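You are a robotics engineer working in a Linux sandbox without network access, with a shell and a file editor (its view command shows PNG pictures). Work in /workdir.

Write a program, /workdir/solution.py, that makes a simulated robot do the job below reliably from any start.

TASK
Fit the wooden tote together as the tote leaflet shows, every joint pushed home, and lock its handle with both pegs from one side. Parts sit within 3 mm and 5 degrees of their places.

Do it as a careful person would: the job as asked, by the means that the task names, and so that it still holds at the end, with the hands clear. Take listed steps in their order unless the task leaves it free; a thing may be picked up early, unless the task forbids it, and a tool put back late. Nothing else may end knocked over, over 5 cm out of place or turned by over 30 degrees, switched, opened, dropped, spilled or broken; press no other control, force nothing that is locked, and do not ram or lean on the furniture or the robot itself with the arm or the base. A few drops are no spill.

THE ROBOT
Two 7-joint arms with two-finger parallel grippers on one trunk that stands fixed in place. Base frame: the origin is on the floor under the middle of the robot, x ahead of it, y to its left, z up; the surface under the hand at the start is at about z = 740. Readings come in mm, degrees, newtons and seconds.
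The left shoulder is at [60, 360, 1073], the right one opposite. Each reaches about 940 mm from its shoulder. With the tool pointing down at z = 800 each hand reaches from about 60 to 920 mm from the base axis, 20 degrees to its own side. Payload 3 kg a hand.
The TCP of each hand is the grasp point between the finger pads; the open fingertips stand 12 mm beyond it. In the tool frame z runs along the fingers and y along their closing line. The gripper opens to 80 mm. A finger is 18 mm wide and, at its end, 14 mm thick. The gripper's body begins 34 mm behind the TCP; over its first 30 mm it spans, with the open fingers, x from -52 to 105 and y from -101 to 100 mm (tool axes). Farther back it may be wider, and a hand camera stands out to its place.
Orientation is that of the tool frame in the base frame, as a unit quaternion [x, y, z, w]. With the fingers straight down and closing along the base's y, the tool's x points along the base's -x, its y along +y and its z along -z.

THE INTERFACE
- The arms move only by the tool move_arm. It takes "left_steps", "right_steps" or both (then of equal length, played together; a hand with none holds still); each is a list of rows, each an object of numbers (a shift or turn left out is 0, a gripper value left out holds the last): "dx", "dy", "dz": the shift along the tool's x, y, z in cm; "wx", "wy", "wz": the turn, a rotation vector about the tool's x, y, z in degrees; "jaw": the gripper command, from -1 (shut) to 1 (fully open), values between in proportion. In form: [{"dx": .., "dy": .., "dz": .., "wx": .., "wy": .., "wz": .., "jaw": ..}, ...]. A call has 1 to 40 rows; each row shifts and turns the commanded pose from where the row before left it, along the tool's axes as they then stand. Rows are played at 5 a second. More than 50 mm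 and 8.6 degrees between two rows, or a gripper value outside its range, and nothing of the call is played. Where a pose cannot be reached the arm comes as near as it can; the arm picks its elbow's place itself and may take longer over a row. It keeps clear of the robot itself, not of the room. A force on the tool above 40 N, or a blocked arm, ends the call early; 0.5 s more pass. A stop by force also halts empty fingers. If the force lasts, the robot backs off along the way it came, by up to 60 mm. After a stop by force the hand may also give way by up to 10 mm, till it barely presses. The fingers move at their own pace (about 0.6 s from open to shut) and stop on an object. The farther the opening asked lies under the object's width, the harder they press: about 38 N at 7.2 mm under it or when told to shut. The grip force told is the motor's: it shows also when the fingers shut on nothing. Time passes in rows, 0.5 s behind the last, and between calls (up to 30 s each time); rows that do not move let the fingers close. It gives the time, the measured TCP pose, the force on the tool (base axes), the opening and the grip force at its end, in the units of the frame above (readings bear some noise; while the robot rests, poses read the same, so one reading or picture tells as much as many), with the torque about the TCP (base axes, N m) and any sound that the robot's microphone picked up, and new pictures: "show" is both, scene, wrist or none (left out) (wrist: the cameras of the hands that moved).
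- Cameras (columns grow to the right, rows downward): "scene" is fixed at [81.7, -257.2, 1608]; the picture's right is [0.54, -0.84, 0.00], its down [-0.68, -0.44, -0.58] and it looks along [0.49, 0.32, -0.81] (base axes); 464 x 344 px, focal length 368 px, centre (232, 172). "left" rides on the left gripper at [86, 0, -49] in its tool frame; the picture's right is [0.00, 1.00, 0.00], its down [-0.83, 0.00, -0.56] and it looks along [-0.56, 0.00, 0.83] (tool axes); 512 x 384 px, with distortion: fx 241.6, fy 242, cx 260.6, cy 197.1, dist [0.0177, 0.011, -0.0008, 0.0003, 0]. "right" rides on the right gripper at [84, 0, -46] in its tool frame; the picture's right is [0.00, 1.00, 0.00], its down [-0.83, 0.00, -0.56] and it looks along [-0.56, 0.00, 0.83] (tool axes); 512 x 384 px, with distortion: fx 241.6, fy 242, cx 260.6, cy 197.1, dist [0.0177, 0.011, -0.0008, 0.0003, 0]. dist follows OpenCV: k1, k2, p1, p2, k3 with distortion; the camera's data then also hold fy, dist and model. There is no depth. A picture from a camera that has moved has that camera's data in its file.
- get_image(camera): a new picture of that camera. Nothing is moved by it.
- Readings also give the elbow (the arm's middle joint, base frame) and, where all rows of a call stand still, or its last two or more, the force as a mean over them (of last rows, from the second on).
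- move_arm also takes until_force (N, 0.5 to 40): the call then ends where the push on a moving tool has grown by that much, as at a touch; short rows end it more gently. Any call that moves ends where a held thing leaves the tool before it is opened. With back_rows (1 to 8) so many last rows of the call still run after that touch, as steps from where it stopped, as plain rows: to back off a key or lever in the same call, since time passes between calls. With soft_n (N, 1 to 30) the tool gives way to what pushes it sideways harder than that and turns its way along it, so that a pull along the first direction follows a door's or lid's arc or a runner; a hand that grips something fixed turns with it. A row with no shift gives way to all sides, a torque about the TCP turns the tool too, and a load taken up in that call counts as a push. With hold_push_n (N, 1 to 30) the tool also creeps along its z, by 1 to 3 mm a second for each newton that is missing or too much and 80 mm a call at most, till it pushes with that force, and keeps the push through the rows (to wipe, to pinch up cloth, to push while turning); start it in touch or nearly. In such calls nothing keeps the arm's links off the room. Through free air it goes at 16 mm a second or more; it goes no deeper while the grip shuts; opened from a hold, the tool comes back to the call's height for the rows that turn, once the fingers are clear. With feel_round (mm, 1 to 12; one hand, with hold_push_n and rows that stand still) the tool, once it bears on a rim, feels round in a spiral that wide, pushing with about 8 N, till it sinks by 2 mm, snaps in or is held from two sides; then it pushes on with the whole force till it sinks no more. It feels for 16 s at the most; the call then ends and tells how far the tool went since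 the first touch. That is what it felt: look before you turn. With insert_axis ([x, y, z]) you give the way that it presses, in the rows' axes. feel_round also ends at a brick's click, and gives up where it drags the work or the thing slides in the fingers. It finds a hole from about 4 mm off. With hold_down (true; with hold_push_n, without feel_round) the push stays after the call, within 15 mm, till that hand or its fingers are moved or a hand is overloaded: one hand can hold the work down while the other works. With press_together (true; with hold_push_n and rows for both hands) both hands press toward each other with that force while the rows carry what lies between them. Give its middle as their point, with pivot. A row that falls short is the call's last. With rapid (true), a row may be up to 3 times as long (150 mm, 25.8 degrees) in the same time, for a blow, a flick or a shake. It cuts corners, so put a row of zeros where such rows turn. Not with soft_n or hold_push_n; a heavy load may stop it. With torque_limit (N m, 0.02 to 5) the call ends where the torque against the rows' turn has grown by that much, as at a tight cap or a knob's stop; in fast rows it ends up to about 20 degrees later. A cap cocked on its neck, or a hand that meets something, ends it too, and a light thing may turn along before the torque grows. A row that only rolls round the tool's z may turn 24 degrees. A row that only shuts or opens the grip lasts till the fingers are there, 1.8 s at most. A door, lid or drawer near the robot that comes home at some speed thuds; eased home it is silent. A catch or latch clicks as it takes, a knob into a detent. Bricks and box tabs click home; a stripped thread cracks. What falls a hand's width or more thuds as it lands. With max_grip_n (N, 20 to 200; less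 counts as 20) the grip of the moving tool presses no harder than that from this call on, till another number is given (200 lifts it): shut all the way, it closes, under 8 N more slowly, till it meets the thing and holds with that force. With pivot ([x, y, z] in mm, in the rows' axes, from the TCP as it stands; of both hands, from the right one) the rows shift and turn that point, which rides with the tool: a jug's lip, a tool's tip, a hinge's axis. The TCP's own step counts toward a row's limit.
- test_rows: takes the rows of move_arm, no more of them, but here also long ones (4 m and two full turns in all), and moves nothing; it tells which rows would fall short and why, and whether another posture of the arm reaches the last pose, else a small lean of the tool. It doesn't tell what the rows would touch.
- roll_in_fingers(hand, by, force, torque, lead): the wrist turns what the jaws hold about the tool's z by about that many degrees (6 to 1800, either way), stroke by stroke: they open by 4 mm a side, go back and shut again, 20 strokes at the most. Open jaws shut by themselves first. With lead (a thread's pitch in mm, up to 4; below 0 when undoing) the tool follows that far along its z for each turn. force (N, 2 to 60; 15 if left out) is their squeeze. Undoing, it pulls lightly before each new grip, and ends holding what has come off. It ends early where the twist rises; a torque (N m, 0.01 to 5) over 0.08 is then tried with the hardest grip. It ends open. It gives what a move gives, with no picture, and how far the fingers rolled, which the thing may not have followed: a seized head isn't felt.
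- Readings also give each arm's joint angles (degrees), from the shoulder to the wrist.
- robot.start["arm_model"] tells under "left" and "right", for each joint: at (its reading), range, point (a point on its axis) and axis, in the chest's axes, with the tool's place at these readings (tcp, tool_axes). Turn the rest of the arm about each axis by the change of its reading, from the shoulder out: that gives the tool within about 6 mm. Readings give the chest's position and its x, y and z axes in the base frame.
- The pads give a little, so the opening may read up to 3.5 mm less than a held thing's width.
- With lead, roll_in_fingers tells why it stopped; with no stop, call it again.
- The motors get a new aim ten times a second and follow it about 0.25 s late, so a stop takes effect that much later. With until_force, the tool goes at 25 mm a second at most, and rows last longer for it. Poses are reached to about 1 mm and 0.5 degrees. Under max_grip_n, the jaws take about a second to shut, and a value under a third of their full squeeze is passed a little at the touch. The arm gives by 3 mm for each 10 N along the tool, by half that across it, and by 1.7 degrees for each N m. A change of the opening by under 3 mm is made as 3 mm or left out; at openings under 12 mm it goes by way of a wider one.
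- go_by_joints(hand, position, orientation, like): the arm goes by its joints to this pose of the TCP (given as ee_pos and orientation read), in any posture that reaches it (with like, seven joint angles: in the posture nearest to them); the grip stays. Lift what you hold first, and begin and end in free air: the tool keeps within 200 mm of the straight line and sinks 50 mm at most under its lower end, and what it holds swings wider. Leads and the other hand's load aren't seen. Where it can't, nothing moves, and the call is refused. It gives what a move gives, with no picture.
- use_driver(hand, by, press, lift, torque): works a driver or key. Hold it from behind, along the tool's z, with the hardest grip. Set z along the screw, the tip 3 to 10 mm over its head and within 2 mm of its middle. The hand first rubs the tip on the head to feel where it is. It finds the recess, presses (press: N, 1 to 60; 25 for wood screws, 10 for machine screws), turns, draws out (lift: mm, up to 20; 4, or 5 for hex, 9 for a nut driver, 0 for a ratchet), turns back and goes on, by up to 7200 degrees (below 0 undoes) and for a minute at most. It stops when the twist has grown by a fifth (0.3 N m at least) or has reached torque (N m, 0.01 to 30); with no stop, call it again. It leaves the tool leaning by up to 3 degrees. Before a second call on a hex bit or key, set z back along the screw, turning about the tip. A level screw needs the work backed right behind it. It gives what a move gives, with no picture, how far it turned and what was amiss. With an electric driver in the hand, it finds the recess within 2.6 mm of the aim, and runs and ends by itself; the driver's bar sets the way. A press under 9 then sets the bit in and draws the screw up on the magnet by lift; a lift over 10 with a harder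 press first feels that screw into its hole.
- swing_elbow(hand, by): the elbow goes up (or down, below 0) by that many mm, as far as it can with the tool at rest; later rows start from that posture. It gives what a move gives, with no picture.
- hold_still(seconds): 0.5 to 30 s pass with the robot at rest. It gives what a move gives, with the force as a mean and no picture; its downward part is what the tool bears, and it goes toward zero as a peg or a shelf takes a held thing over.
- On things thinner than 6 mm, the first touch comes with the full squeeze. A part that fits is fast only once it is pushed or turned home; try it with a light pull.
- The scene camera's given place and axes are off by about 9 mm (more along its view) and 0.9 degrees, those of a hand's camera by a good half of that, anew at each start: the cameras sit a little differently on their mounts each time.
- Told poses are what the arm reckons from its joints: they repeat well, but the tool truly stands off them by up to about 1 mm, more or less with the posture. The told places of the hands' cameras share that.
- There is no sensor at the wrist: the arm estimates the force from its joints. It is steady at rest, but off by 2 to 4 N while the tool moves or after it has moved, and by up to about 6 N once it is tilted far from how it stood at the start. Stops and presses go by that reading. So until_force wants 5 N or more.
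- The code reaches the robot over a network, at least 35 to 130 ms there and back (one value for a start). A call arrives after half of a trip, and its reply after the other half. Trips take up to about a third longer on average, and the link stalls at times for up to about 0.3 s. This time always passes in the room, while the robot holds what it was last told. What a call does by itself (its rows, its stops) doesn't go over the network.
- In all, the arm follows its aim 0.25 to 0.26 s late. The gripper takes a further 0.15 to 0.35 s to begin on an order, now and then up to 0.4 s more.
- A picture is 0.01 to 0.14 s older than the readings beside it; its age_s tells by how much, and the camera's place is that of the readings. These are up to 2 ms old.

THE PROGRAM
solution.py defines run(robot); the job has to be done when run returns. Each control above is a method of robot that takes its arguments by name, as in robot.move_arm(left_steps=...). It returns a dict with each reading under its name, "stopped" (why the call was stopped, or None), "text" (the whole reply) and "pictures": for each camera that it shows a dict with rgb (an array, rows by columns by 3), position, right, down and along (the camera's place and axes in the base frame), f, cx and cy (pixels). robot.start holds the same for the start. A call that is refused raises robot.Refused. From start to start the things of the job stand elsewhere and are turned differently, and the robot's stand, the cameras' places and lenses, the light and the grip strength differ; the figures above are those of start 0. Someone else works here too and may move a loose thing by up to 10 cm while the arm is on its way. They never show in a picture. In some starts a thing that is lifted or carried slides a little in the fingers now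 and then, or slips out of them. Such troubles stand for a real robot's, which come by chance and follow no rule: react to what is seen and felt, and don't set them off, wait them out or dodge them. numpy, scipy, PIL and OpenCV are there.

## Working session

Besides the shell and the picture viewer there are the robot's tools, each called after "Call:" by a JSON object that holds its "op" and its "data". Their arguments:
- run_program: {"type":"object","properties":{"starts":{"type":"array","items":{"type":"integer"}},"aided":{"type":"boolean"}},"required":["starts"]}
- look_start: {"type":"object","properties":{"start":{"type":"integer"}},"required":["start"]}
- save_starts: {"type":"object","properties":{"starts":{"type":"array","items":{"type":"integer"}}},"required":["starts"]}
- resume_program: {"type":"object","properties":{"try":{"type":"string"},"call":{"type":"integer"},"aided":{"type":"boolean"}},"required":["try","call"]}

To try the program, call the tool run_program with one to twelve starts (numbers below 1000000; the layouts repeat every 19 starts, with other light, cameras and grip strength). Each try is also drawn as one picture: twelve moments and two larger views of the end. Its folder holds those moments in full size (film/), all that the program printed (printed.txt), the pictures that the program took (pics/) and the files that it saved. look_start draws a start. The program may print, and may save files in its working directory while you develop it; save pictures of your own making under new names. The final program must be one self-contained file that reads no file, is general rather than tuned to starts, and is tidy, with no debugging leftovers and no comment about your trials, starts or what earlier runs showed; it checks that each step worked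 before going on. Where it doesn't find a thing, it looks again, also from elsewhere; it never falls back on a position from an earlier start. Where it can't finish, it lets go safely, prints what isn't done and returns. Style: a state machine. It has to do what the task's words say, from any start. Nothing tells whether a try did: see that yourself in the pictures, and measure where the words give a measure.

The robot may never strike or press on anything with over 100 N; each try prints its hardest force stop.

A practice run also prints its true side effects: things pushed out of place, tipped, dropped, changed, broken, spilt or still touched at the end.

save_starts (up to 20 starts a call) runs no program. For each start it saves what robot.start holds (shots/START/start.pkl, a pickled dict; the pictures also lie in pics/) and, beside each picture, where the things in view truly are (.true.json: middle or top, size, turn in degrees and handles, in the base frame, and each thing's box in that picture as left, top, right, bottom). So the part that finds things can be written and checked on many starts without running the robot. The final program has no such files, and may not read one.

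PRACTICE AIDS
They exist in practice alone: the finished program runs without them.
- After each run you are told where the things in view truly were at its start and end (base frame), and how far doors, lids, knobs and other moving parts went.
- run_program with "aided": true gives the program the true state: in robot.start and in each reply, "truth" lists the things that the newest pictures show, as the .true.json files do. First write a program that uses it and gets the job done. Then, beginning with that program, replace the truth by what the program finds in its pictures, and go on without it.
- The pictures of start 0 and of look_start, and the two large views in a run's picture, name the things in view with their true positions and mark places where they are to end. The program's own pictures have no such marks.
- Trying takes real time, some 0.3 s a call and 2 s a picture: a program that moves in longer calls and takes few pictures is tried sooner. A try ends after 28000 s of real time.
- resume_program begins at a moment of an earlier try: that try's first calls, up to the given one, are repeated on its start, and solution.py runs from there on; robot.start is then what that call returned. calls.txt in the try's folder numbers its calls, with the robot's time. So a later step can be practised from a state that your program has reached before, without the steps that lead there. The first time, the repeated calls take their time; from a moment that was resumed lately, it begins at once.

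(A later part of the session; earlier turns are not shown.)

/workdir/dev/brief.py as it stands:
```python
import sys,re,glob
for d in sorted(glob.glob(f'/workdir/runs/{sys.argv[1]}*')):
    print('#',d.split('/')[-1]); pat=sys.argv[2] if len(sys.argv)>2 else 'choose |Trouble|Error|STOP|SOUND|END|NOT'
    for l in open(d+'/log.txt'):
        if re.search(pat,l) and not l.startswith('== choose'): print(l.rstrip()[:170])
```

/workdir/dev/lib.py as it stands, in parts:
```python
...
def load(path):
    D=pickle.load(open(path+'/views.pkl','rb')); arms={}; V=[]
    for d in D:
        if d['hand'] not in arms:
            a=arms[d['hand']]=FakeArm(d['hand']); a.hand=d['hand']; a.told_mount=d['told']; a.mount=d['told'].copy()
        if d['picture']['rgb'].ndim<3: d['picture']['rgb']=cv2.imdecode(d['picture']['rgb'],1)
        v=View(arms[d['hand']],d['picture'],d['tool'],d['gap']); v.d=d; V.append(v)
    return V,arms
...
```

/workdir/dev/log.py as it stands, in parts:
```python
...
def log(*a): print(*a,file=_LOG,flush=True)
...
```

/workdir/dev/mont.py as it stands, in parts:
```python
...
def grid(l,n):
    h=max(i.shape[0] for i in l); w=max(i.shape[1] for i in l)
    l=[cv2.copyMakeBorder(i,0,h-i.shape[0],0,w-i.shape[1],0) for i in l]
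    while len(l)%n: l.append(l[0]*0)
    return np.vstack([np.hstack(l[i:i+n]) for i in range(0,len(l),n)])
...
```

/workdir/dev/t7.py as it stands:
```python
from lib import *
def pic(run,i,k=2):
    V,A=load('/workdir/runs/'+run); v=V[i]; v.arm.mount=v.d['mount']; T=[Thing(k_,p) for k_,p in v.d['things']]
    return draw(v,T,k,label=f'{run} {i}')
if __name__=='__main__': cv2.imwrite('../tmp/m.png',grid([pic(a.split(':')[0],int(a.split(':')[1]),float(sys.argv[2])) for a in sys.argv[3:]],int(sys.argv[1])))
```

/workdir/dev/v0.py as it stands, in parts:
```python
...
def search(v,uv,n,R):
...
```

Call:
{"op": "run_program", "data": {"starts": [41,42,43,44,46,47,48,51], "aided": true}}

```text
start 41: the program ran to its end; ended at 296 s after 205 calls; force stops 0; side effects: none; picture: runs/039_start41/film.png
truly, at the start (base frame, mm): tote floor middle [594.0, 193.0, 749.0], turned -85.0 degrees; tote end middle [655.0, 546.0, 819.0], turned 11.0 degrees; tote side middle [658.0, -154.0, 788.0], turned -91.0 degrees; tote divider middle [674.0, 444.0, 788.0], turned 11.0 degrees; locking peg middle [579.0, -81.0, 760.0], turned 53.0 degrees; tote end middle [665.0, 495.0, 819.0], turned 11.0 degrees; tote side middle [710.0, -155.0, 788.0], turned -91.0 degrees; tote divider middle [683.0, 394.0, 788.0], turned 11.0 degrees; locking peg middle [550.0, -120.0, 760.0], turned 53.0 degrees; tote lid middle [744.0, 260.0, 756.0], turned -3.0 degrees; tote handle middle [793.0, -31.0, 755.0], turned -92.0 degrees; long board stand middle [669.0, 470.0, 758.0], turned -79.0 degrees; wing nut middle [559.0, -380.0, 752.0], turned 110.0 degrees; peg rest middle [567.0, -103.0, 750.0], turned -127.0 degrees; round spacer middle [632.0, -385.0,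 750.0], turned 90.0 degrees; short board stand middle [684.0, -155.0, 758.0], turned -1.0 degrees
truly, at the end (base frame, mm): tote floor middle [594.0, 192.0, 749.0], turned -85.0 degrees; tote end middle [602.0, 93.0, 817.0], turned -176.0 degrees; tote side middle [643.0, 196.0, 786.0], turned -85.0 degrees; tote divider middle [674.0, 443.0, 788.0], turned 10.0 degrees; locking peg middle [579.0, -81.0, 760.0], turned 53.0 degrees; tote end middle [585.0, 292.0, 817.0], turned -176.0 degrees; tote side middle [543.0, 189.0, 786.0], turned -85.0 degrees; tote divider middle [759.0, 413.0, 781.0], turned 18.0 degrees; locking peg middle [550.0, -120.0, 760.0], turned 53.0 degrees; tote lid middle [744.0, 260.0, 756.0], turned -3.0 degrees; tote handle middle [793.0, -31.0, 755.0], turned -92.0 degrees; peg rest middle [567.0, -103.0, 750.0], turned -127.0 degrees; short board stand middle [684.0, -155.0, 758.0], turned -1.0 degrees; wing nut middle [559.0, -380.0, 752.0], turned 110.0 degrees; round spacer middle [632.0, -385.0, 750.0], turned 90.0 degrees; round spacer middle [702.0, -385.0, 750.0], turned 90.0 degrees

start 42: the program ran to its end; ended at 741 s after 551 calls; force stops 0; side effects: tote peg2 is still touched; picture: runs/039_start42/film.png
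truly, at the start (base frame, mm): tote floor middle [561.0, 32.0, 749.0], turned -47.0 degrees; tote end middle [586.0, 491.0, 819.0], turned 0.0 degrees; tote side middle [649.0, -222.0, 788.0], turned -91.0 degrees; tote divider middle [586.0, 387.0, 788.0], turned 0.0 degrees; locking peg middle [555.0, -185.0, 760.0], turned 79.0 degrees; tote end middle [586.0, 439.0, 819.0], turned 0.0 degrees; tote side middle [701.0, -222.0, 788.0], turned -91.0 degrees; tote divider middle [585.0, 337.0, 788.0], turned 0.0 degrees; locking peg middle [546.0, -233.0, 760.0], turned 79.0 degrees; tote lid middle [742.0, 275.0, 756.0], turned -13.0 degrees; tote handle middle [798.0, -22.0, 755.0], turned -88.0 degrees; peg rest middle [554.0, -210.0, 750.0], turned -101.0 degrees; wing nut middle [559.0, -430.0, 752.0], turned 110.0 degrees; short board stand middle [675.0, -222.0, 758.0], turned -1.0 degrees; tote leaflet middle [944.0, 130.0, 873.0], turned -90.0 degrees; round spacer middle [632.0, -435.0, 750.0], turned 90.0 degrees
truly, at the end (base frame, mm): tote floor middle [566.0, 36.0, 749.0], turned -45.0 degrees; tote end middle [637.0, -34.0, 817.0], turned -135.0 degrees; tote side middle [530.0, 1.0, 786.0], turned 135.0 degrees; tote divider middle [538.0, 62.0, 786.0], turned 45.0 degrees; locking peg middle [555.0, -185.0, 760.0], turned 79.0 degrees; tote end middle [494.0, 106.0, 817.0], turned 45.0 degrees; tote side middle [601.0, 72.0, 786.0], turned -44.0 degrees; tote divider middle [593.0, 9.0, 786.0], turned 45.0 degrees; locking peg middle [579.0, -92.0, 878.0], turned 135.0 degrees; tote lid middle [566.0, 35.0, 824.0], turned -45.0 degrees; tote handle middle [566.0, 36.0, 878.0], turned 135.0 degrees; peg rest middle [554.0, -210.0, 750.0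], turned -101.0 degrees; short board stand middle [675.0, -222.0, 758.0], turned -1.0 degrees; wing nut middle [559.0, -430.0, 752.0], turned 110.0 degrees; round spacer middle [632.0, -435.0, 750.0], turned 90.0 degrees; round spacer middle [702.0, -435.0, 750.0], turned 90.0 degrees

start 43: the program ran to its end; ended at 617 s after 444 calls; force stops 0; side effects: none; picture: runs/039_start43/film.png
truly, at the start (base frame, mm): tote floor middle [585.0, 162.0, 749.0], turned 29.0 degrees; tote end middle [672.0, 570.0, 819.0], turned -21.0 degrees; tote side middle [708.0, -29.0, 788.0], turned -84.0 degrees; tote divider middle [634.0, 473.0, 788.0], turned -21.0 degrees; locking peg middle [621.0, -109.0, 760.0], turned 65.0 degrees; tote end middle [653.0, 521.0, 819.0], turned -21.0 degrees; tote side middle [760.0, -24.0, 788.0], turned -84.0 degrees; tote divider middle [616.0, 426.0, 788.0], turned -21.0 degrees; locking peg middle [600.0, -153.0, 760.0], turned 65.0 degrees; tote lid middle [810.0, 394.0, 756.0], turned 179.0 degrees; tote handle middle [851.0, -106.0, 755.0], turned 86.0 degrees; peg rest middle [613.0, -133.0, 750.0], turned -115.0 degrees; wing nut middle [609.0, -380.0, 752.0], turned 110.0 degrees; round spacer middle [682.0, -385.0, 750.0], turned 90.0 degrees; short board stand middle [734.0, -26.0, 758.0], turned 6.0 degrees; round spacer middle [752.0, -385.0, 750.0], turned 90.0 degrees
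truly, at the end (base frame, mm): tote floor middle [576.0, 172.0, 749.0], turned 25.0 degrees; tote end middle [667.0, 214.0, 817.0], turned 114.0 degrees; tote side middle [555.0, 218.0, 786.0], turned 25.0 degrees; tote divider middle [610.0, 188.0, 786.0], turned -65.0 degrees; locking peg middle [669.0, 208.0, 877.0], turned -156.0 degrees; tote end middle [485.0, 131.0, 817.0], turned -65.0 degrees; tote side middle [597.0, 126.0, 786.0], turned 24.0 degrees; tote divider middle [541.0, 156.0, 786.0], turned -65.0 degrees; locking peg middle [491.0, 117.0, 877.0], turned -155.0 degrees; tote lid middle [575.0, 173.0, 824.0], turned 24.0 degrees; tote handle middle [576.0, 173.0, 878.0], turned 25.0 degrees

start 44: the program ran to its end; ended at 691 s after 503 calls; force stops 0; side effects: tote divider1 is still touched; picture: runs/039_start44/film.png
truly, at the start (base frame, mm): tote floor middle [584.0, 42.0, 749.0], turned 123.0 degrees; tote end middle [582.0, 455.0, 819.0], turned 0.0 degrees; tote side middle [668.0, -197.0, 788.0], turned -86.0 degrees; tote divider middle [582.0, 351.0, 788.0], turned 0.0 degrees; locking peg middle [498.0, -183.0, 760.0], turned 103.0 degrees; tote end middle [582.0, 403.0, 819.0], turned 0.0 degrees; tote side middle [720.0, -194.0, 788.0], turned -86.0 degrees; tote divider middle [583.0, 301.0, 788.0], turned 0.0 degrees; locking peg middle [510.0, -231.0, 760.0], turned 103.0 degrees; tote lid middle [779.0, 177.0, 756.0], turned 2.0 degrees; tote handle middle [790.0, -91.0, 755.0], turned -91.0 degrees; peg rest middle [507.0, -207.0, 750.0], turned -77.0 degrees; wing nut middle [559.0, -430.0, 752.0], turned 110.0 degrees; long board stand middle [582.0, 378.0, 758.0], turned -90.0 degrees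; wing nut middle [559.0, -505.0, 752.0], turned 110.0 degrees; round spacer middle [632.0, -435.0, 750.0], turned 90.0 degrees
truly, at the end (base frame, mm): tote floor middle [584.0, 43.0, 749.0], turned 124.0 degrees; tote end middle [639.0, -40.0, 817.0], turned -146.0 degrees; tote side middle [542.0, 16.0, 786.0], turned -56.0 degrees; tote divider middle [611.0, 16.0, 818.0], turned 34.0 degrees; locking peg middle [498.0, -183.0, 760.0], turned 103.0 degrees; tote end middle [528.0, 126.0, 817.0], turned -146.0 degrees; tote side middle [625.0, 71.0, 786.0], turned -56.0 degrees; tote divider middle [563.0, 75.0, 786.0], turned 34.0 degrees; locking peg middle [510.0, -231.0, 760.0], turned 103.0 degrees; tote lid middle [779.0, 177.0, 756.0], turned 2.0 degrees; tote handle middle [790.0, -91.0, 755.0], turned -91.0 degrees; short board stand middle [692.0, -196.0, 758.0], turned 4.0 degrees; peg rest middle [507.0, -207.0, 750.0], turned -77.0 degrees; tote leaflet middle [941.0, 110.0, 873.0], turned -90.0 degrees; long board stand middle [582.0, 381.0, 758.0], turned -89.0 degrees; wing nut middle [559.0, -430.0, 752.0], turned 110.0 degrees

start 46: the program ran to its end; ended at 306 s after 201 calls; force stops 0; side effects: none; picture: runs/039_start46/film.png
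truly, at the start (base frame, mm): tote floor middle [600.0, 164.0, 749.0], turned 47.0 degrees; tote end middle [646.0, 514.0, 819.0], turned -19.0 degrees; tote side middle [696.0, -153.0, 788.0], turned -91.0 degrees; tote divider middle [612.0, 416.0, 788.0], turned -19.0 degrees; locking peg middle [519.0, -82.0, 760.0], turned 72.0 degrees; tote end middle [629.0, 465.0, 819.0], turned -19.0 degrees; tote side middle [748.0, -154.0, 788.0], turned -91.0 degrees; tote divider middle [595.0, 369.0, 788.0], turned -19.0 degrees; locking peg middle [504.0, -128.0, 760.0], turned 72.0 degrees; tote lid middle [805.0, 346.0, 756.0], turned -5.0 degrees; tote handle middle [818.0, -38.0, 755.0], turned -89.0 degrees; wing nut middle [609.0, -430.0, 752.0], turned 110.0 degrees; peg rest middle [514.0, -106.0, 750.0], turned -108.0 degrees; round spacer middle [682.0, -435.0, 750.0], turned 90.0 degrees; wing nut middle [609.0, -505.0, 752.0], turned 110.0 degrees; short board stand middle [722.0, -153.0, 758.0], turned -1.0 degrees
truly, at the end (base frame, mm): tote floor middle [600.0, 164.0, 749.0], turned 47.0 degrees; tote end middle [669.0, 237.0, 817.0], turned 137.0 degrees; tote side middle [565.0, 198.0, 786.0], turned 47.0 degrees; tote divider middle [623.0, 411.0, 786.0], turned -19.0 degrees; locking peg middle [519.0, -82.0, 760.0], turned 72.0 degrees; tote end middle [532.0, 91.0, 817.0], turned -43.0 degrees; tote side middle [638.0, 130.0, 786.0], turned -133.0 degrees; tote divider middle [595.0, 369.0, 788.0], turned -19.0 degrees; locking peg middle [504.0, -128.0, 760.0], turned 72.0 degrees; tote lid middle [805.0, 346.0, 756.0], turned -5.0 degrees; tote handle middle [818.0, -38.0, 755.0], turned -89.0 degrees; peg rest middle [514.0, -106.0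, 750.0], turned -108.0 degrees; short board stand middle [722.0, -153.0, 758.0], turned -1.0 degrees; wing nut middle [609.0, -430.0, 752.0], turned 110.0 degrees; round spacer middle [682.0, -435.0, 750.0], turned 90.0 degrees

start 47: the program ran to its end; ended at 613 s after 432 calls; force stops 0; side effects: tote peg1 is still touched; picture: runs/039_start47/film.png
truly, at the start (base frame, mm): tote floor middle [495.0, 185.0, 749.0], turned -5.0 degrees; tote end middle [639.0, 511.0, 819.0], turned 5.0 degrees; tote side middle [641.0, -120.0, 788.0], turned -90.0 degrees; tote divider middle [647.0, 408.0, 788.0], turned 5.0 degrees; locking peg middle [515.0, -43.0, 760.0], turned 70.0 degrees; tote end middle [643.0, 460.0, 819.0], turned 5.0 degrees; tote side middle [693.0, -120.0, 788.0], turned -90.0 degrees; tote divider middle [652.0, 358.0, 788.0], turned 5.0 degrees; locking peg middle [498.0, -89.0, 760.0], turned 70.0 degrees; tote lid middle [757.0, 163.0, 756.0], turned -33.0 degrees; tote handle middle [784.0, -69.0, 755.0], turned 100.0 degrees; round spacer middle [632.0, -385.0, 750.0], turned 90.0 degrees; short board stand middle [667.0, -120.0, 758.0], turned 0.0 degrees; wing nut middle [559.0, -380.0, 752.0], turned 110.0 degrees; round spacer middle [702.0, -385.0, 750.0], turned 90.0 degrees; long board stand middle [645.0, 435.0, 758.0], turned -85.0 degrees
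truly, at the end (base frame, mm): tote floor middle [408.0, 249.0, 802.0], turned 4.0 degrees; tote end middle [532.0, 257.0, 822.0], turned 94.0 degrees; tote side middle [435.0, 200.0, 845.0], turned -176.0 degrees; tote divider middle [399.0, 248.0, 864.0], turned -87.0 degrees; locking peg middle [390.0, 248.0, 978.0], turned 3.0 degrees; tote end middle [361.0, 243.0, 924.0], turned -87.0 degrees; tote side middle [429.0, 300.0, 847.0], turned -176.0 degrees; tote divider middle [465.0, 253.0, 826.0], turned -87.0 degrees; locking peg middle [498.0, -89.0, 760.0], turned 70.0 degrees; tote lid middle [453.0, 250.0, 879.0], turned 4.0 degrees; tote handle middle [476.0, 250.0, 927.0], turned -175.0 degrees; long board stand middle [645.0, 435.0, 758.0], turned -85.0 degrees; peg rest middle [509.0, -67.0, 750.0], turned -110.0 degrees

start 48: the program ran to its end; ended at 695 s after 502 calls; force stops 0; side effects: none; picture: runs/039_start48/film.png
truly, at the start (base frame, mm): tote floor middle [455.0, 157.0, 749.0], turned 11.0 degrees; tote end middle [587.0, 451.0, 819.0], turned -26.0 degrees; tote side middle [645.0, -102.0, 788.0], turned -90.0 degrees; tote divider middle [542.0, 358.0, 788.0], turned -26.0 degrees; locking peg middle [565.0, -55.0, 760.0], turned 68.0 degrees; tote end middle [565.0, 405.0, 819.0], turned -26.0 degrees; tote side middle [697.0, -102.0, 788.0], turned -90.0 degrees; tote divider middle [520.0, 313.0, 788.0], turned -26.0 degrees; locking peg middle [546.0, -101.0, 760.0], turned 68.0 degrees; tote lid middle [776.0, 340.0, 756.0], turned 10.0 degrees; tote handle middle [757.0, 54.0, 755.0], turned -93.0 degrees; peg rest middle [558.0, -79.0, 750.0], turned -112.0 degrees; short board stand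 middle [671.0, -102.0, 758.0], turned 0.0 degrees; wing nut middle [559.0, -330.0, 752.0], turned 110.0 degrees; round spacer middle [632.0, -335.0, 750.0], turned 90.0 degrees; long board stand middle [554.0, 382.0, 758.0], turned -116.0 degrees
truly, at the end (base frame, mm): tote floor middle [452.0, 164.0, 749.0], turned 10.0 degrees; tote end middle [354.0, 147.0, 817.0], turned -79.0 degrees; tote side middle [462.0, 115.0, 786.0], turned -170.0 degrees; tote divider middle [415.0, 157.0, 786.0], turned -80.0 degrees; locking peg middle [355.0, 141.0, 877.0], turned -169.0 degrees; tote end middle [551.0, 182.0, 817.0], turned -80.0 degrees; tote side middle [444.0, 214.0, 786.0], turned -170.0 degrees; tote divider middle [490.0, 171.0, 786.0], turned 100.0 degrees; locking peg middle [552.0, 176.0, 877.0], turned -170.0 degrees; tote lid middle [452.0, 165.0, 824.0], turned 10.0 degrees; tote handle middle [452.0, 165.0, 878.0], turned 10.0 degrees; wing nut middle [559.0, -405.0, 752.0], turned 110.0 degrees

start 51: the program ran to its end; ended at 397 s after 270 calls; force stops 0; side effects: none; picture: runs/039_start51/film.png
truly, at the start (base frame, mm): tote floor middle [529.0, 172.0, 749.0], turned -146.0 degrees; tote end middle [647.0, 535.0, 819.0], turned 18.0 degrees; tote side middle [652.0, -161.0, 788.0], turned -96.0 degrees; tote divider middle [678.0, 436.0, 788.0], turned 18.0 degrees; locking peg middle [566.0, -159.0, 760.0], turned 72.0 degrees; tote end middle [662.0, 485.0, 819.0], turned 18.0 degrees; tote side middle [704.0, -167.0, 788.0], turned -96.0 degrees; tote divider middle [693.0, 388.0, 788.0], turned 18.0 degrees; locking peg middle [551.0, -205.0, 760.0], turned 72.0 degrees; tote lid middle [761.0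, 211.0, 756.0], turned -13.0 degrees; tote handle middle [792.0, -25.0, 755.0], turned -85.0 degrees; peg rest middle [562.0, -183.0, 750.0], turned -108.0 degrees; wing nut middle [559.0, -380.0, 752.0], turned 110.0 degrees; short board stand middle [678.0, -164.0, 758.0], turned -6.0 degrees; round spacer middle [632.0, -385.0, 750.0], turned 90.0 degrees; wing nut middle [559.0, -455.0, 752.0], turned 110.0 degrees
truly, at the end (base frame, mm): tote floor middle [528.0, 172.0, 749.0], turned -146.0 degrees; tote end middle [612.0, 227.0, 817.0], turned 124.0 degrees; tote side middle [501.0, 214.0, 786.0], turned -146.0 degrees; tote divider middle [560.0, 193.0, 786.0], turned -56.0 degrees; locking peg middle [566.0, -159.0, 760.0], turned 72.0 degrees; tote end middle [445.0, 117.0, 817.0], turned -56.0 degrees; tote side middle [556.0, 131.0, 786.0], turned 34.0 degrees; tote divider middle [497.0, 151.0, 786.0], turned -56.0 degrees; locking peg middle [551.0, -205.0, 760.0], turned 72.0 degrees; tote lid middle [715.0, 274.0, 756.0], turned -14.0 degrees; tote handle middle [792.0, -25.0, 755.0], turned -85.0 degrees; peg rest middle [562.0, -183.0, 750.0], turned -108.0 degrees; short board stand middle [678.0, -164.0, 758.0], turned -6.0 degrees; wing nut middle [559.0, -380.0, 752.0], turned 110.0 degrees; round spacer middle [632.0, -385.0, 750.0], turned 90.0 degrees; round spacer middle [702.0, -385.0, 750.0], turned 90.0 degrees
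```

```bash
cd /workdir; python dev/brief.py 039 'Trouble|Error|STOP|SOUND|END|LOST|REFIT|REFUSED' | cut -c1-150
```

```text
# 039_start41
    STOP left stopped in row 4 (left hand): the held thing left the tool; the commanded pose is now the measured one
Trouble: the hand was stopped as it rose
LOST divider [743.6 405.9 974.4] yaw -169.44 tilt [15.15  0.14] from [683.35 394.59 760.06] yaw 10.50 tilt [-0.03  0.05]
REFIT 40 m 0.43/433 [-2.1 -4.6  1.2 -0.4 -0.1  3.2] true-est [-8.  53.1 -1.3]
END 295.7
# 039_start42
Trouble: the peg did not go in
Trouble: the peg did not go in
Trouble: the peg did not go in
Trouble: the peg did not go in
Trouble: the peg did not go in
Trouble: the peg did not go in
END 740.6
# 039_start43
END 617.4
# 039_start44
    STOP left stopped in row 4 (left hand): the held thing left the tool; the commanded pose is now the measured one
Trouble: the divider stuck as it was lifted
LOST divider [609.  352.6 849. ] yaw -178.41 tilt [40.63  1.43] from [582.59 350.88 760.24] yaw 0.23 tilt [0.05 0.04]
REFIT 47 m 0.74/423 [-0.1  3.7 -0.2  0.3 -0.1 -0.1] true-est [12.6 -0.4 -0.1]
Trouble: the divider did not go in
Trouble: the divider did not go in
Trouble: the divider did not go in
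Trouble: the divider did not go in
Trouble: the divider did not go in
END 691.1
# 039_start46
    STOP left stopped in row 4 (left hand): the held thing left the tool; the commanded pose is now the measured one
Trouble: the divider stuck as it was lifted
LOST divider [639.3 406.9 848.4] yaw 159.79 tilt [36.69 -1.02] from [612.96 416.34 759.82] yaw -19.26 tilt [0.05 0.06]
REFIT 39 m 0.56/353 [ 1.9 -2.4 -0.7 -0.  -0.2  2.3] true-est [ 9.2 -2.5 -1.1]
END 305.7
# 039_start47
Trouble: the peg does not go home
LOST peg [390.8 230.4 955.6] yaw -87.57 tilt [ 0.   -0.16] from [492.   -34.62 760.11] yaw -19.53 tilt [ 0. -0.]
REFIT 83 m 1.00/6 [ 0.  -0.8  0.  -0.   0.   0.7] true-est [ 1.  -5.3 -1.1]
Trouble: the tote is not where it was
Trouble: the tote is not where it was
Trouble: the tote is not where it was
TypeError: 'NoneType' object is not subscriptable
END 613.3
# 039_start48
    STOP left stopped in row 6 (left hand): the force on the tool changed by as much as was asked; the commanded pose now lies on the row's line, as f
    STOP left stopped in row 6 (left hand): the force on the tool changed by as much as was asked; the commanded pose now lies on the row's line, as f
    STOP left stopped in row 6 (left hand): the force on the tool changed by as much as was asked; the commanded pose now lies on the row's line, as f
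END 695.5
# 039_start51
Trouble: the lid is not where it was
LOST lid [761.1 212.6 803.7] yaw 31.80 tilt [0. 0.] from [760.73 212.13 746.7 ] yaw -13.28 tilt [0.05 0.03]
REFIT 55 m 0.18/1021 [-10.7  -4.9   0.    0.   -0.  -13.1] true-est [-34.8  64.   -1.1]
END 396.5
```

```bash
cd /workdir; for d in runs/*/; do if [ -f $d/log.txt ] && grep -q 'left the tool\|slipped' $d/log.txt; then echo $d; awk '/^choose /{c=$0} /^== /{s=$0} /left the tool|slipped/{print "   ",c," | ",s," | ",substr($0,1,50)}' $d/log.txt | cut -c1-160; fi; done; grep -l 'left the tool' runs/*/calls.txt | wc -l; for s in 41 44 46; do grep -n -B8 'left the tool' runs/039_start$s/log.txt | cut -c1-120; done
```

```text
runs/019_start11/
    choose divider left 7.9 ((26, 0, 49), 0, 45, 0, 0)  |  == fetch t=223.3 real=222  |      STOP left stopped in row 1 (left hand): the he
runs/019_start6/
    choose handle right 3.5 ((0, 0, 7), 0, 0, 6, 10)  |  == bring t=494.2 real=588  |      STOP right stopped in row 4 (right hand): the 
runs/019_start9/
    choose end left 0.2 ((0, 0, 113), -90, -15, 0, 0)  |  == fetch t=81.0 real=89  |      STOP left stopped in row 4 (left hand): the he
runs/034_start30/
    choose divider left 7.0 ((36, 0, 49), 0, 35, 0, 0) 23  |  == fetch t=236.1 real=271  |      STOP left stopped in row 4 (left hand): the he
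    choose divider left 6.9 ((36, 0, 49), 0, 35, 0, 0) 23  |  == fetch t=288.5 real=313  |      STOP left stopped in row 4 (left hand): the he
runs/035_start30/
      |    |      STOP left stopped in row 1 (left hand): the he
runs/039_start41/
    choose divider left 7.0 ((62, 0, 49), 0, 15, 0, 0) 23  |  == bring t=263.1 real=261  |      STOP left stopped in row 4 (left hand): the he
runs/039_start44/
    choose divider left 5.1 ((26, 0, 49), 0, 45, 0, 0) 10  |  == fetch t=302.8 real=289  |      STOP left stopped in row 4 (left hand): the he
runs/039_start46/
    choose divider left 6.9 ((30, 0, 49), 0, 40, 0, 0) 14  |  == fetch t=247.0 real=251  |      STOP left stopped in row 4 (left hand): the he
0
117-== choose t=244.4 real=245
118-choose divider left 7.0 ((62, 0, 49), 0, 15, 0, 0) 23
119-== fetch t=244.4 real=247
120-  see divider 37 m 1.00/76 [-0.4  0.   0.2  0.   0.  -0. ] true-est [ 0.1 -0.5 -0.3]
121-  see divider 38 m 0.99/142 [-0.2  0.   0.4  0.1  0.1  0.1] true-est [ 0.2 -0.5 -0.6]
122-  gap 11.6 [0.1 0.9 1. ]
123-  in hand 39 m 0.96/45 [-2.5 -0.3  0.1  0.   0.5 -0.1] 11.6
124-== bring t=263.1 real=261
125:    STOP left stopped in row 4 (left hand): the held thing left the tool; the commanded pose is now the measured one
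144-== check t=301.8 real=288
145-  seated 44 m 0.99/88 [ 0.1  0.4  0.2  0.1  0.8 -0. ] m 0.90/805 [-0.3  0.5 -0.3  0.2 -0.2  0. ] true-est [-0.6  0.1
146-== choose t=302.8 real=289
147-choose divider left 5.1 ((26, 0, 49), 0, 45, 0, 0) 10
148-== fetch t=302.8 real=289
149-  see divider 45 m 1.00/149 [ 0.5  1.4 -0.   0.8 -0.   0. ] true-est [-1.1 -0.8 -0.2]
150-  see divider 46 m 0.97/288 [-0.1  0.5 -0.   0.5  0.1 -0.1] true-est [-1.1 -1.1 -0.2]
151-  gap 11.7 [-1.9 -0.2  0.6]
152:    STOP left stopped in row 4 (left hand): the held thing left the tool; the commanded pose is now the measured one
114-== check t=245.9 real=248
115-  seated 36 m 0.95/151 [-0.2 -0.3 -0.6 -0.  -0.2  0.3] m 0.72/475 [-0.4  0.4  0.1 -0.   0.  -0.1] true-est [ 0.  -0.
116-== choose t=247.0 real=249
117-choose divider left 6.9 ((30, 0, 49), 0, 40, 0, 0) 14
118-== fetch t=247.0 real=251
119-  see divider 37 m 1.00/113 [-1.2 -0.5 -0.1 -0.3 -0.  -0.1] true-est [ 0.3 -0.4  0.3]
120-  see divider 38 m 0.97/303 [ 0.1 -0.6 -0.1 -0.7 -0.2 -0. ] true-est [ 0.4 -0.2  0.5]
121-  gap 11.7 [-0.5 -0.3 -0.6]
122:    STOP left stopped in row 4 (left hand): the held thing left the tool; the commanded pose is now the measured one
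```

```bash
cd /workdir; grep -h 'in hand' runs/034*/log.txt runs/039*/log.txt | wc -l; python - <<'E'
import glob,re,numpy as np
for d in sorted(glob.glob('/workdir/runs/03[49]*')):
    out=[];last=None
    for l in open(d+'/log.txt'):
        if l.startswith('choose '): kind=l.split()[1]; last=np.zeros(6)
        if l.startswith('== '): st=l.split()[1]
        m=re.search(r'in hand (\d+) m (\S+) \[(.*?)\]',l)
        if m:
            v=np.array(m[3].split(),float)
            if st in('fetch','align') and (np.abs(v-last)[[0,2]].max()>2.5 or abs(v-last)[4]>2.5): out.append(f'{kind}/{st}/{m[1]} {v[[0,2,4]]}')
            last=v
    print(d[-11:],'; '.join(out)[:300])
E
```

```text
850
034_start19 
034_start22 divider/fetch/37 [-4.6  0.2  0.4]; divider/align/38 [2.9 1.1 0.3]
034_start23 divider/align/43 [ 0.4 -0.9 -0.3]
034_start24 lid/align/53 [ 1.6 -1.6 -1. ]
034_start25 side/fetch/22 [-1.8  5.8  4.2]; side/align/23 [ 0.2 -0.   0.1]; handle/align/58 [0.9 0.  0. ]; peg/align/107 [ 5.2 13.3 26.4]; peg/align/108 [ 0.6 -0.1  2.9]; peg/align/109 [-2.   2.6 24. ]
034_start26 divider/align/41 [-1.6  0.5  1.7]
034_start27 divider/align/44 [-0.6 -2.1  0.7]; lid/align/51 [  2.6   0.4 -10.8]; lid/align/52 [ 0.3  0.1 -1.5]; peg/fetch/65 [ 0.   0.3 -4.2]; peg/align/66 [-0.1 -0.  -0.2]; peg/align/100 [-1.7  9.7 -2.5]; peg/align/101 [-0.1  1.2 -0.9]; peg/align/103 [-1.8  6.4  0.7]; peg/align/104 [ -0.3  -5.  -21.8]
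034_start28 end/align/21 [-0.1 -0.8 -5.4]; end/align/22 [0.  0.  0.1]; peg/align/116 [  6.9  -4.2 -11.9]; peg/align/117 [  0.9  -2.3 -24.7]; peg/align/118 [  0.6  -5.7 -23.5]
034_start29 peg/align/117 [0.2 0.7 3.5]; peg/align/118 [0.  0.1 0.3]
034_start30 divider/fetch/53 [-1.7  5.4  4.8]; divider/align/54 [-5.3  1.   5.7]
034_start31 side/align/25 [-2.   1.5  0.5]; divider/align/38 [-0.3 -1.3  0.3]
034_start32 
039_start41 
039_start42 
039_start43 peg/align/85 [-1.3  2.1  1.2]
039_start44 
039_start46 
039_start47 handle/align/60 [-2.8 -0.7 -0.1]; peg/fetch/91 [ 0.6 -0.7 22.6]; peg/align/92 [ 8.5 23.4  0.2]; peg/align/93 [ 8.1 54.7 -5. ]; peg/align/94 [  5.1  67.5 -28.7]
039_start48 side/fetch/32 [-2.9  1.6 -0. ]
039_start51 
```

```bash
cd /workdir; sed -n '/^choose peg/,$p' runs/039_start42/log.txt | cut -c1-140 | grep -v '^==' | head -60; echo; sed -n '/^choose peg/,/^LOST/p' runs/039_start47/log.txt | cut -c1-190 | grep -v '^==\|in hand'
```

```text
choose peg left 2.4 ((-12.0, 0, 0), 180, 0, 0, 0) 0
  see peg 69 m 0.95/91 [ 1.5  0.4 -0.  -0.   0.1 -0.1] true-est [ 0.6  0.1 -0. ]
  see peg 70 m 0.93/181 [ 0.1 -0.1  0.2  0.   0.1 -0. ] true-est [ 0.5  0.2 -0.2]
  gap 16.8 [0.1 0.5 1. ]
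  in hand 71 m 0.94/80 [-0.4 -0.1  0.3 -0.  -0.9 -0.2] 16.8
  in hand 72 m 0.97/80 [-0.5 -0.2  0.3  0.  -1.  -0.2] 16.8
  tote m 0.83/282 [-0.6 -0.7 -0.9 -0.1 -0.2 -0.1] true-est [0.1 0.8 0.9]
  in hand 73 m 0.96/80 [-0.5 -0.2  0.2  0.  -1.1 -0.2] 16.8
  tote m 0.83/451 [-0.4 -0.7 -0.5 -0.2 -0.2 -0. ] true-est [0.2 0.6 0.5]
  askew [ 0.1  -0.18 -0.16 -0.13  0.02  0.2 ]
  in hand 74 m 0.95/57 [-1.4 -0.3  0.9  0.  -0.7 -0.1] 16.8
    tip -3 74 0.37 [-6.   1.7  0. ] [ 2.  -1.5 -0.6] [-0.8 -0.7  0.7] TRUE short 68 end [0.1 0.1 0.8]
  in hand 75 m 0.92/65 [-1.4 -0.3  0.9  0.  -0.6 -0.1] 16.8
    tip -3 75 0.44 [-9.2  2.4 -0.1] [-1.5 -1.  -0.3] [-1.1  0.1  0.8] TRUE short 75 end [0.1 0.1 0.8]
  in hand 76 m 0.95/80 [-0.5 -0.2  0.3  0.  -1.1 -0.2] 16.8
    tip -3 76 0.53 [-8.2  4.4  0. ] [-4.2 -2.6 -0.5] [-0.6 -0.2 -0.7] TRUE short 77 end [0.1 0.1 0.8]
  in hand 77 m 0.93/80 [-0.5 -0.2  0.3  0.  -1.  -0.2] 16.8
    tip -3 77 0.66 [-8.   4.3 -0.1] [-3.9 -0.3 -0.3] [-0.5 -0.6  0.6] TRUE short 77 end [0.1 0.1 0.8]
    tip 4 78 0.40 [-2.6  6.1  0. ] [-1.7 -1.9 -0.5] [-1.  -0.3  0.6] TRUE short 70 end [0.1 0.1 0.8]
  in hand 79 m 0.99/58 [-1.4 -0.3  0.9  0.  -0.7 -0.1] 16.8
    tip -3 79 0.41 [-8.3  4.4 -0.2] [ 1.1 -0.1 -0.5] [-0.6 -1.4  0.9] TRUE short 71 end [0.1 0.1 0.8]
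  in hand 80 m 0.85/69 [-1.5 -0.3  0.9  0.  -0.6 -0.1] 16.8
    tip -3 80 0.40 [-10.7   4.6   0. ] [-2.3 -0.2 -1.3] [-0.1 -1.7  0.6] TRUE short 77 end [0.1 0.1 0.8]
    tip 4 81 0.59 [-4.3  6.1 -0. ] [-3.7 -1.7 -1. ] [ 0.6 -1.9  0.4] TRUE short 72 end [0.1 0.1 0.8]
  in hand 82 m 0.84/70 [-1.8 -0.3  1.   0.  -0.5 -0.1] 16.8
    tip -3 82 0.45 [-6.6  4.5  0.1] [-2.4 -0.2 -1. ] [ 0.1 -0.9  0.9] TRUE short 72 end [0.1 0.1 0.8]
  in hand 83 m 1.00/60 [-1.9 -0.3  1.2  0.  -0.4 -0.1] 16.8
    tip -3 83 0.47 [-11.1   4.5   0.1] [-0.3 -0.2  0.4] [-1.  -0.6  0.8] TRUE short 75 end [0.1 0.1 0.8]
    tip 4 84 0.40 [-9.2  4.1  0.1] [ 0.3 -0.3  0.3] [-1.2 -0.8  1. ] TRUE short 72 end [0.1 0.1 0.8]
  in hand 85 m 0.98/60 [-1.9 -0.3  1.2  0.  -0.4 -0.1] 16.8
    tip -3 85 0.42 [-13.2   4.6  -0. ] [-1.  -0.1  0.7] [-1.   0.4  2. ] TRUE short 77 end [0.1 0.1 0.8]
  in hand 86 m 0.94/80 [-0.5 -0.2  0.3  0.  -1.  -0.2] 16.8
    tip -3 86 0.79 [-11.3   6.   -0. ] [-5.7 -1.6 -1.3] [ 0.  -0.3  1.6] TRUE short 82 end [0.1 0.1 0.8]
  in hand 87 m 0.95/80 [-0.5 -0.2  0.3  0.  -1.1 -0.1] 16.8
    tip -3 87 0.76 [-9.9  6.5 -0.1] [-5.2 -0.8 -2.6] [-0.6  0.1  1.3] TRUE short 80 end [0.1 0.1 0.8]
  in hand 88 m 0.94/80 [-0.5 -0.2  0.2  0.  -1.1 -0.1] 16.8
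    tip -3 88 0.74 [-8.8  6.7 -0.1] [-4.8 -0.8 -2.3] [-0.5 -1.3  0.2] TRUE short 79 end [0.1 0.1 0.8]
    tip 4 89 0.38 [-6.9  7.2  0. ] [ 1.7 -0.6 -2.4] [-0.6 -0.9  0.5] TRUE short 70 end [0.1 0.1 0.8]
    tip 9 90 0.34 [-4.   6.8  0.1] [ 5.4 -0.6 -2.3] [-2.5 -0.4 -0.7] TRUE short 64 end [ 0.8 -0.6  0.8]
    tip 17 91 0.33 [ 7.3  7.7 -0. ] [ 4.4 -1.  -2.4] [-3.3 -0.5 -0.3] TRUE short 63 end [10.1 -1.   1.8]
  in hand 92 m 0.96/80 [-0.5 -0.2  0.4  0.   0.5 -0.1] 16.8
    tip -12 92 0.46 [ 8.4  5.7 -0. ] [-13.4   0.7  -0.3] [ 1.5 -0.6  1.5] TRUE short 78 end [ 8.6 -1.   0.8]
  in hand 93 m 0.95/80 [-0.5 -0.2  0.3 -0.   0.5 -0.1] 16.8
  tote m 0.82/270 [-1.  -0.6 -0.7  0.  -0.1 -0.2] true-est [0.  0.  0.7]
  in hand 94 m 0.98/80 [-0.6 -0.2  0.3 -0.   0.3 -0.1] 16.8
  tote m 0.82/423 [-1.  -0.6 -0.5 -0.  -0.1 -0.2] true-est [ 0.  -0.1  0.5]
  askew [ 0.49 -0.18  1.67  0.13 -0.03  0.4 ]
  in hand 95 m 0.95/80 [-0.6 -0.2  0.3 -0.   0.3 -0.2] 16.8
  tote m 0.82/582 [-0.9 -0.6 -0.6  0.1 -0.1 -0.2] true-est [ 0.1 -0.   0.6]
  askew [ 0.56 -0.3   0.19 -0.15  0.   -0.1 ]
  in hand 96 m 0.89/73 [-0.6 -0.2  0.3 -0.   0.3 -0.1] 16.8
    tip -3 96 0.82 [-0.2  0.1  0.1] [-2.5 -0.3  0. ] [-1.   0.1  1.5] TRUE short 67 end [-0.3 -0.4  0.7]
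  in hand 97 m 0.99/58 [-1.2 -0.2  0.7 -0.   0.6 -0.1] 16.8
    tip -3 97 0.36 [-5.   1.4 -0.1] [ 1.1 -1.6  0.5] [-0.1 -0.6  0.7] TRUE short 68 end [-0.3 -0.4  0.7]
  in hand 98 m 0.95/60 [-1.8 -0.3  1.2 -0.   1.  -0.1] 16.8
    tip -3 98 0.42 [-8.6  2.3 -0. ] [-0.7 -1.1  1.4] [-1.3  0.1 -0.3] TRUE short 73 end [-0.3 -0.4  0.7]
  in hand 99 m 0.97/80 [-0.5 -0.2  0.3 -0.   0.4 -0.1] 16.8
    tip -3 99 0.54 [-6.9  4.1 -0. ] [-4.9 -2.4  0.9] [-0.8  0.1  0.1] TRUE short 76 end [-0.3 -0.4  0.7]
    tip 4 100 0.40 [-4.8  4.7  0. ] [ 2.1 -0.3  1.3] [-1.4 -0.3 -0.1] TRUE short 67 end [-0.3 -0.4  0.7]
    tip 9 101 0.32 [2.2 6.9 0. ] [ 0.4 -3.3  1.8] [-4.1 -1.1  0.8] TRUE short 63 end [ 1.1 -0.4  1.7]

choose peg right 2.4 ((-12.0, 0, 0), 180, 0, 0, 0) 0
  see peg 64 m 0.95/91 [ 0.7  0.3  0.3  0.   0.  -0.2] true-est [ 1.  -0.8 -0.4]
  see peg 65 m 0.93/181 [ 0.   0.1  0.5 -0.   0.1  0. ] true-est [ 1.  -0.9 -0.9]
  gap 16.8 [-0.9  1.2  1.2]
  tote m 0.87/281 [ 0.3 -0.2  0.4 -0.1 -0.1 -0. ] true-est [-0.7  0.6 -0.4]
  tote m 0.89/503 [ 0.2 -0.2  0.2 -0.1  0.  -0.1] true-est [-0.5  0.6 -0.2]
  askew [-0.02 -0.44  0.35 -0.17  0.77 -0.45]
  tote m 0.92/733 [ 0.1 -0.2  0.2 -0.1  0.1 -0.1] true-est [-0.4  0.6 -0.2]
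  askew [ 0.2   0.08 -0.39  0.19 -0.43  0.1 ]
    tip -3 70 1.00 [ 1.6 -0.1 -0.1] [-4.3  0.4  0.1] [-1.5 -1.   0.8] TRUE short 68 end [ 0.4  0.1 -0.4]
    tip -3 71 0.77 [ 1.3 -0.1 -0.2] [-2.4  0.4 -1. ] [-1.9 -0.6  0.7] TRUE short 66 end [ 0.4  0.1 -0.4]
    tip -3 72 1.00 [ 1.1 -0.4 -0. ] [-2.4 -0.  -0.3] [-1.   0.1  1.1] TRUE short 67 end [ 0.4  0.1 -0.4]
    tip 4 73 1.00 [ 0.1 -0.3 -0.3] [ 4.9  0.3 -0.4] [-1.7 -0.9  1. ] TRUE short 60 end [ 0.4  0.1 -0.4]
    tip 9 74 0.94 [ 0.3 -0.4 -0.4] [ 8.6 -0.  -0.8] [-1.3  0.2  0.8] TRUE short 56 end [ 0.4  0.1 -0.4]
    tip 17 75 0.69 [-0.2 -0.4 -0.2] [17.8  0.4 -0.5] [-1.  -0.2  0.7] TRUE short 48 end [ 0.4  0.1 -0.4]
    tip 25 76 0.95 [ 2.7 -0.7  0.3] [21.5  0.3  0. ] [-2.6  1.2  0.8] TRUE short 42 end [ 1.4  0.2 -0.4]
  seated 77 m 0.94/73 [-42.6   0.4  -2.9   0.   -2.8  -0.2] m 0.89/371 [ 0.4  1.5  0.1  0.1 -0.3 -0.5] true-est [-0.1 -1.8  0.2] short 42.6 TRUE short 42 end [ 0.  -0.9  0.5]
  press right 42.6
    pressed [-24.76  -0.56   0.46] [-1.   3.3  0.6]
  seated 78 m 0.90/60 [-47.2   1.8  -5.1   0.   -5.3  -1.5] m 0.91/411 [-1.4 -8.4  0.1  0.2 -0.3  4. ] true-est [-0.6 -6.2  1.3] short 47.3 TRUE short 43 end [ 0.6 -0.3  0.5]
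  press right 47.3
    pressed [-29.38   0.24   0.75] [-0.9  3.6  1.2]
  seated 79 m 0.90/59 [-47.4   2.3  -4.8   0.1  -4.9  -1.9] m 0.90/470 [-1.1 -6.5  0.5  0.1 -0.1  3.1] true-est [-0.2 -6.5  1.5] short 47.5 TRUE short 43 end [ 0.6 -0.5 -0.3]
  press right 47.5
    pressed [-29.54   0.81   1.12] [-1.4  0.4  0.6]
  seated 80 m 0.89/47 [-32.8   0.9  -2.   -0.   -2.1  -0.2] m 0.83/533 [-0.1 -0.2  0.5  0.1 -0.2 -0. ] true-est [ 0.2 -4.8  0. ] short 32.8 TRUE short 30 end [ 0.6 -0.3 -0.1]
  press right 32.8
    pressed [-14.15   0.13  -0.31] [0.1 1.4 2.4]
  seated 81 m 0.85/34 [-17.    0.5  -1.1  -0.   -1.4  -0.1] m 0.84/512 [ 0.  -0.3  0.8  0.  -0.2  0. ] true-est [ 0.2 -3.8  0. ] short 17.0 TRUE short 15 end [ 0.3 -0.4 -0.5]
  press right 17.0
    pressed [ 4.19 -0.27 -0.05] [-1.1  3.1  1.1]
  seated 82 m 0.81/23 [-4.6 -0.  -0.7  0.  -1.1 -0. ] m 0.89/508 [-0.4 -1.5  0.7  0.1 -0.2  0.8] true-est [ 0.5 -5.3 -1. ] short 4.5 TRUE short 0 end [-0.6 -0.1 -0.4]
Trouble: the peg does not go home
LOST peg [390.8 230.4 955.6] yaw -87.57 tilt [ 0.   -0.16] from [492.   -34.62 760.11] yaw -19.53 tilt [ 0. -0.]
choose peg right 0.7 ((-12.0, 0, 0), 180, 0, 0, 0) 0
  see peg 89 m 0.79/19 [-1.   0.7 -0.  -0.   0.  -0.2] true-est [ 0.4 -6.3 -1. ]
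  see peg 90 m 0.76/29 [-0.1 -0.  -0.2  0.  -0.  -0.6] true-est [ 0.7 -6.5 -0.8]
  gap 16.8 [0.5 1.  2.3]
  tote m 0.00/0 [0. 0. 0. 0. 0. 0.] true-est [-34.1  65.3  15. ]
Trouble: the tote is not where it was
  tote m 0.27/256 [-0.3 -0.5  0.7  0.  -0.1  0.3] true-est [-44.9  79.8  24.3]
Trouble: the tote is not where it was
  tote m 0.22/416 [-2.   1.8 -0.2  0.   0.1 -0. ] true-est [-82.7  80.1  54.2]
Trouble: the tote is not where it was
Traceback (most recent call last):
  File "solution.py", line 1431, in run
    else: J.run(st)
          ~~~~~^^^^
  File "solution.py", line 917, in run
    state = state()
  File "solution.py", line 1149, in bring
    self.travel(self.arm, self.overlook(), joints)
    ~~~~~~~~~~~^^^^^^^^^^^^^^^^^^^^^^^^^^^^^^^^^^^
  File "solution.py", line 981, in travel
    (start, first), (over, last) = self.raised(arm, here, arm.joints, pull), self.raised(arm, target, joints, pull)
                                                                             ~~~~~~~~~~~^^^^^^^^^^^^^^^^^^^^^^^^^^^
  File "solution.py", line 968, in raised
    found = arm.chain.solve(pose, joints, joints[2])
                                          ~~~~~~^^^
TypeError: 'NoneType' object is not subscriptable

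END 613.3
```

```bash
cd /workdir/dev; python - <<'E'
from t7 import *
ims=[]
for run,i in (('039_start47',82),('039_start47',78),('039_start42',73),('039_start42',74)):
    V,A=load('/workdir/runs/'+run); v=V[i]
    ims.append(cv2.resize(v.rgb[60:330,110:410,::-1],None,fx=1.6,fy=1.6,interpolation=cv2.INTER_CUBIC))
cv2.imwrite('../tmp/m.png',grid(ims,2))
E
```

```text
(no output)
```

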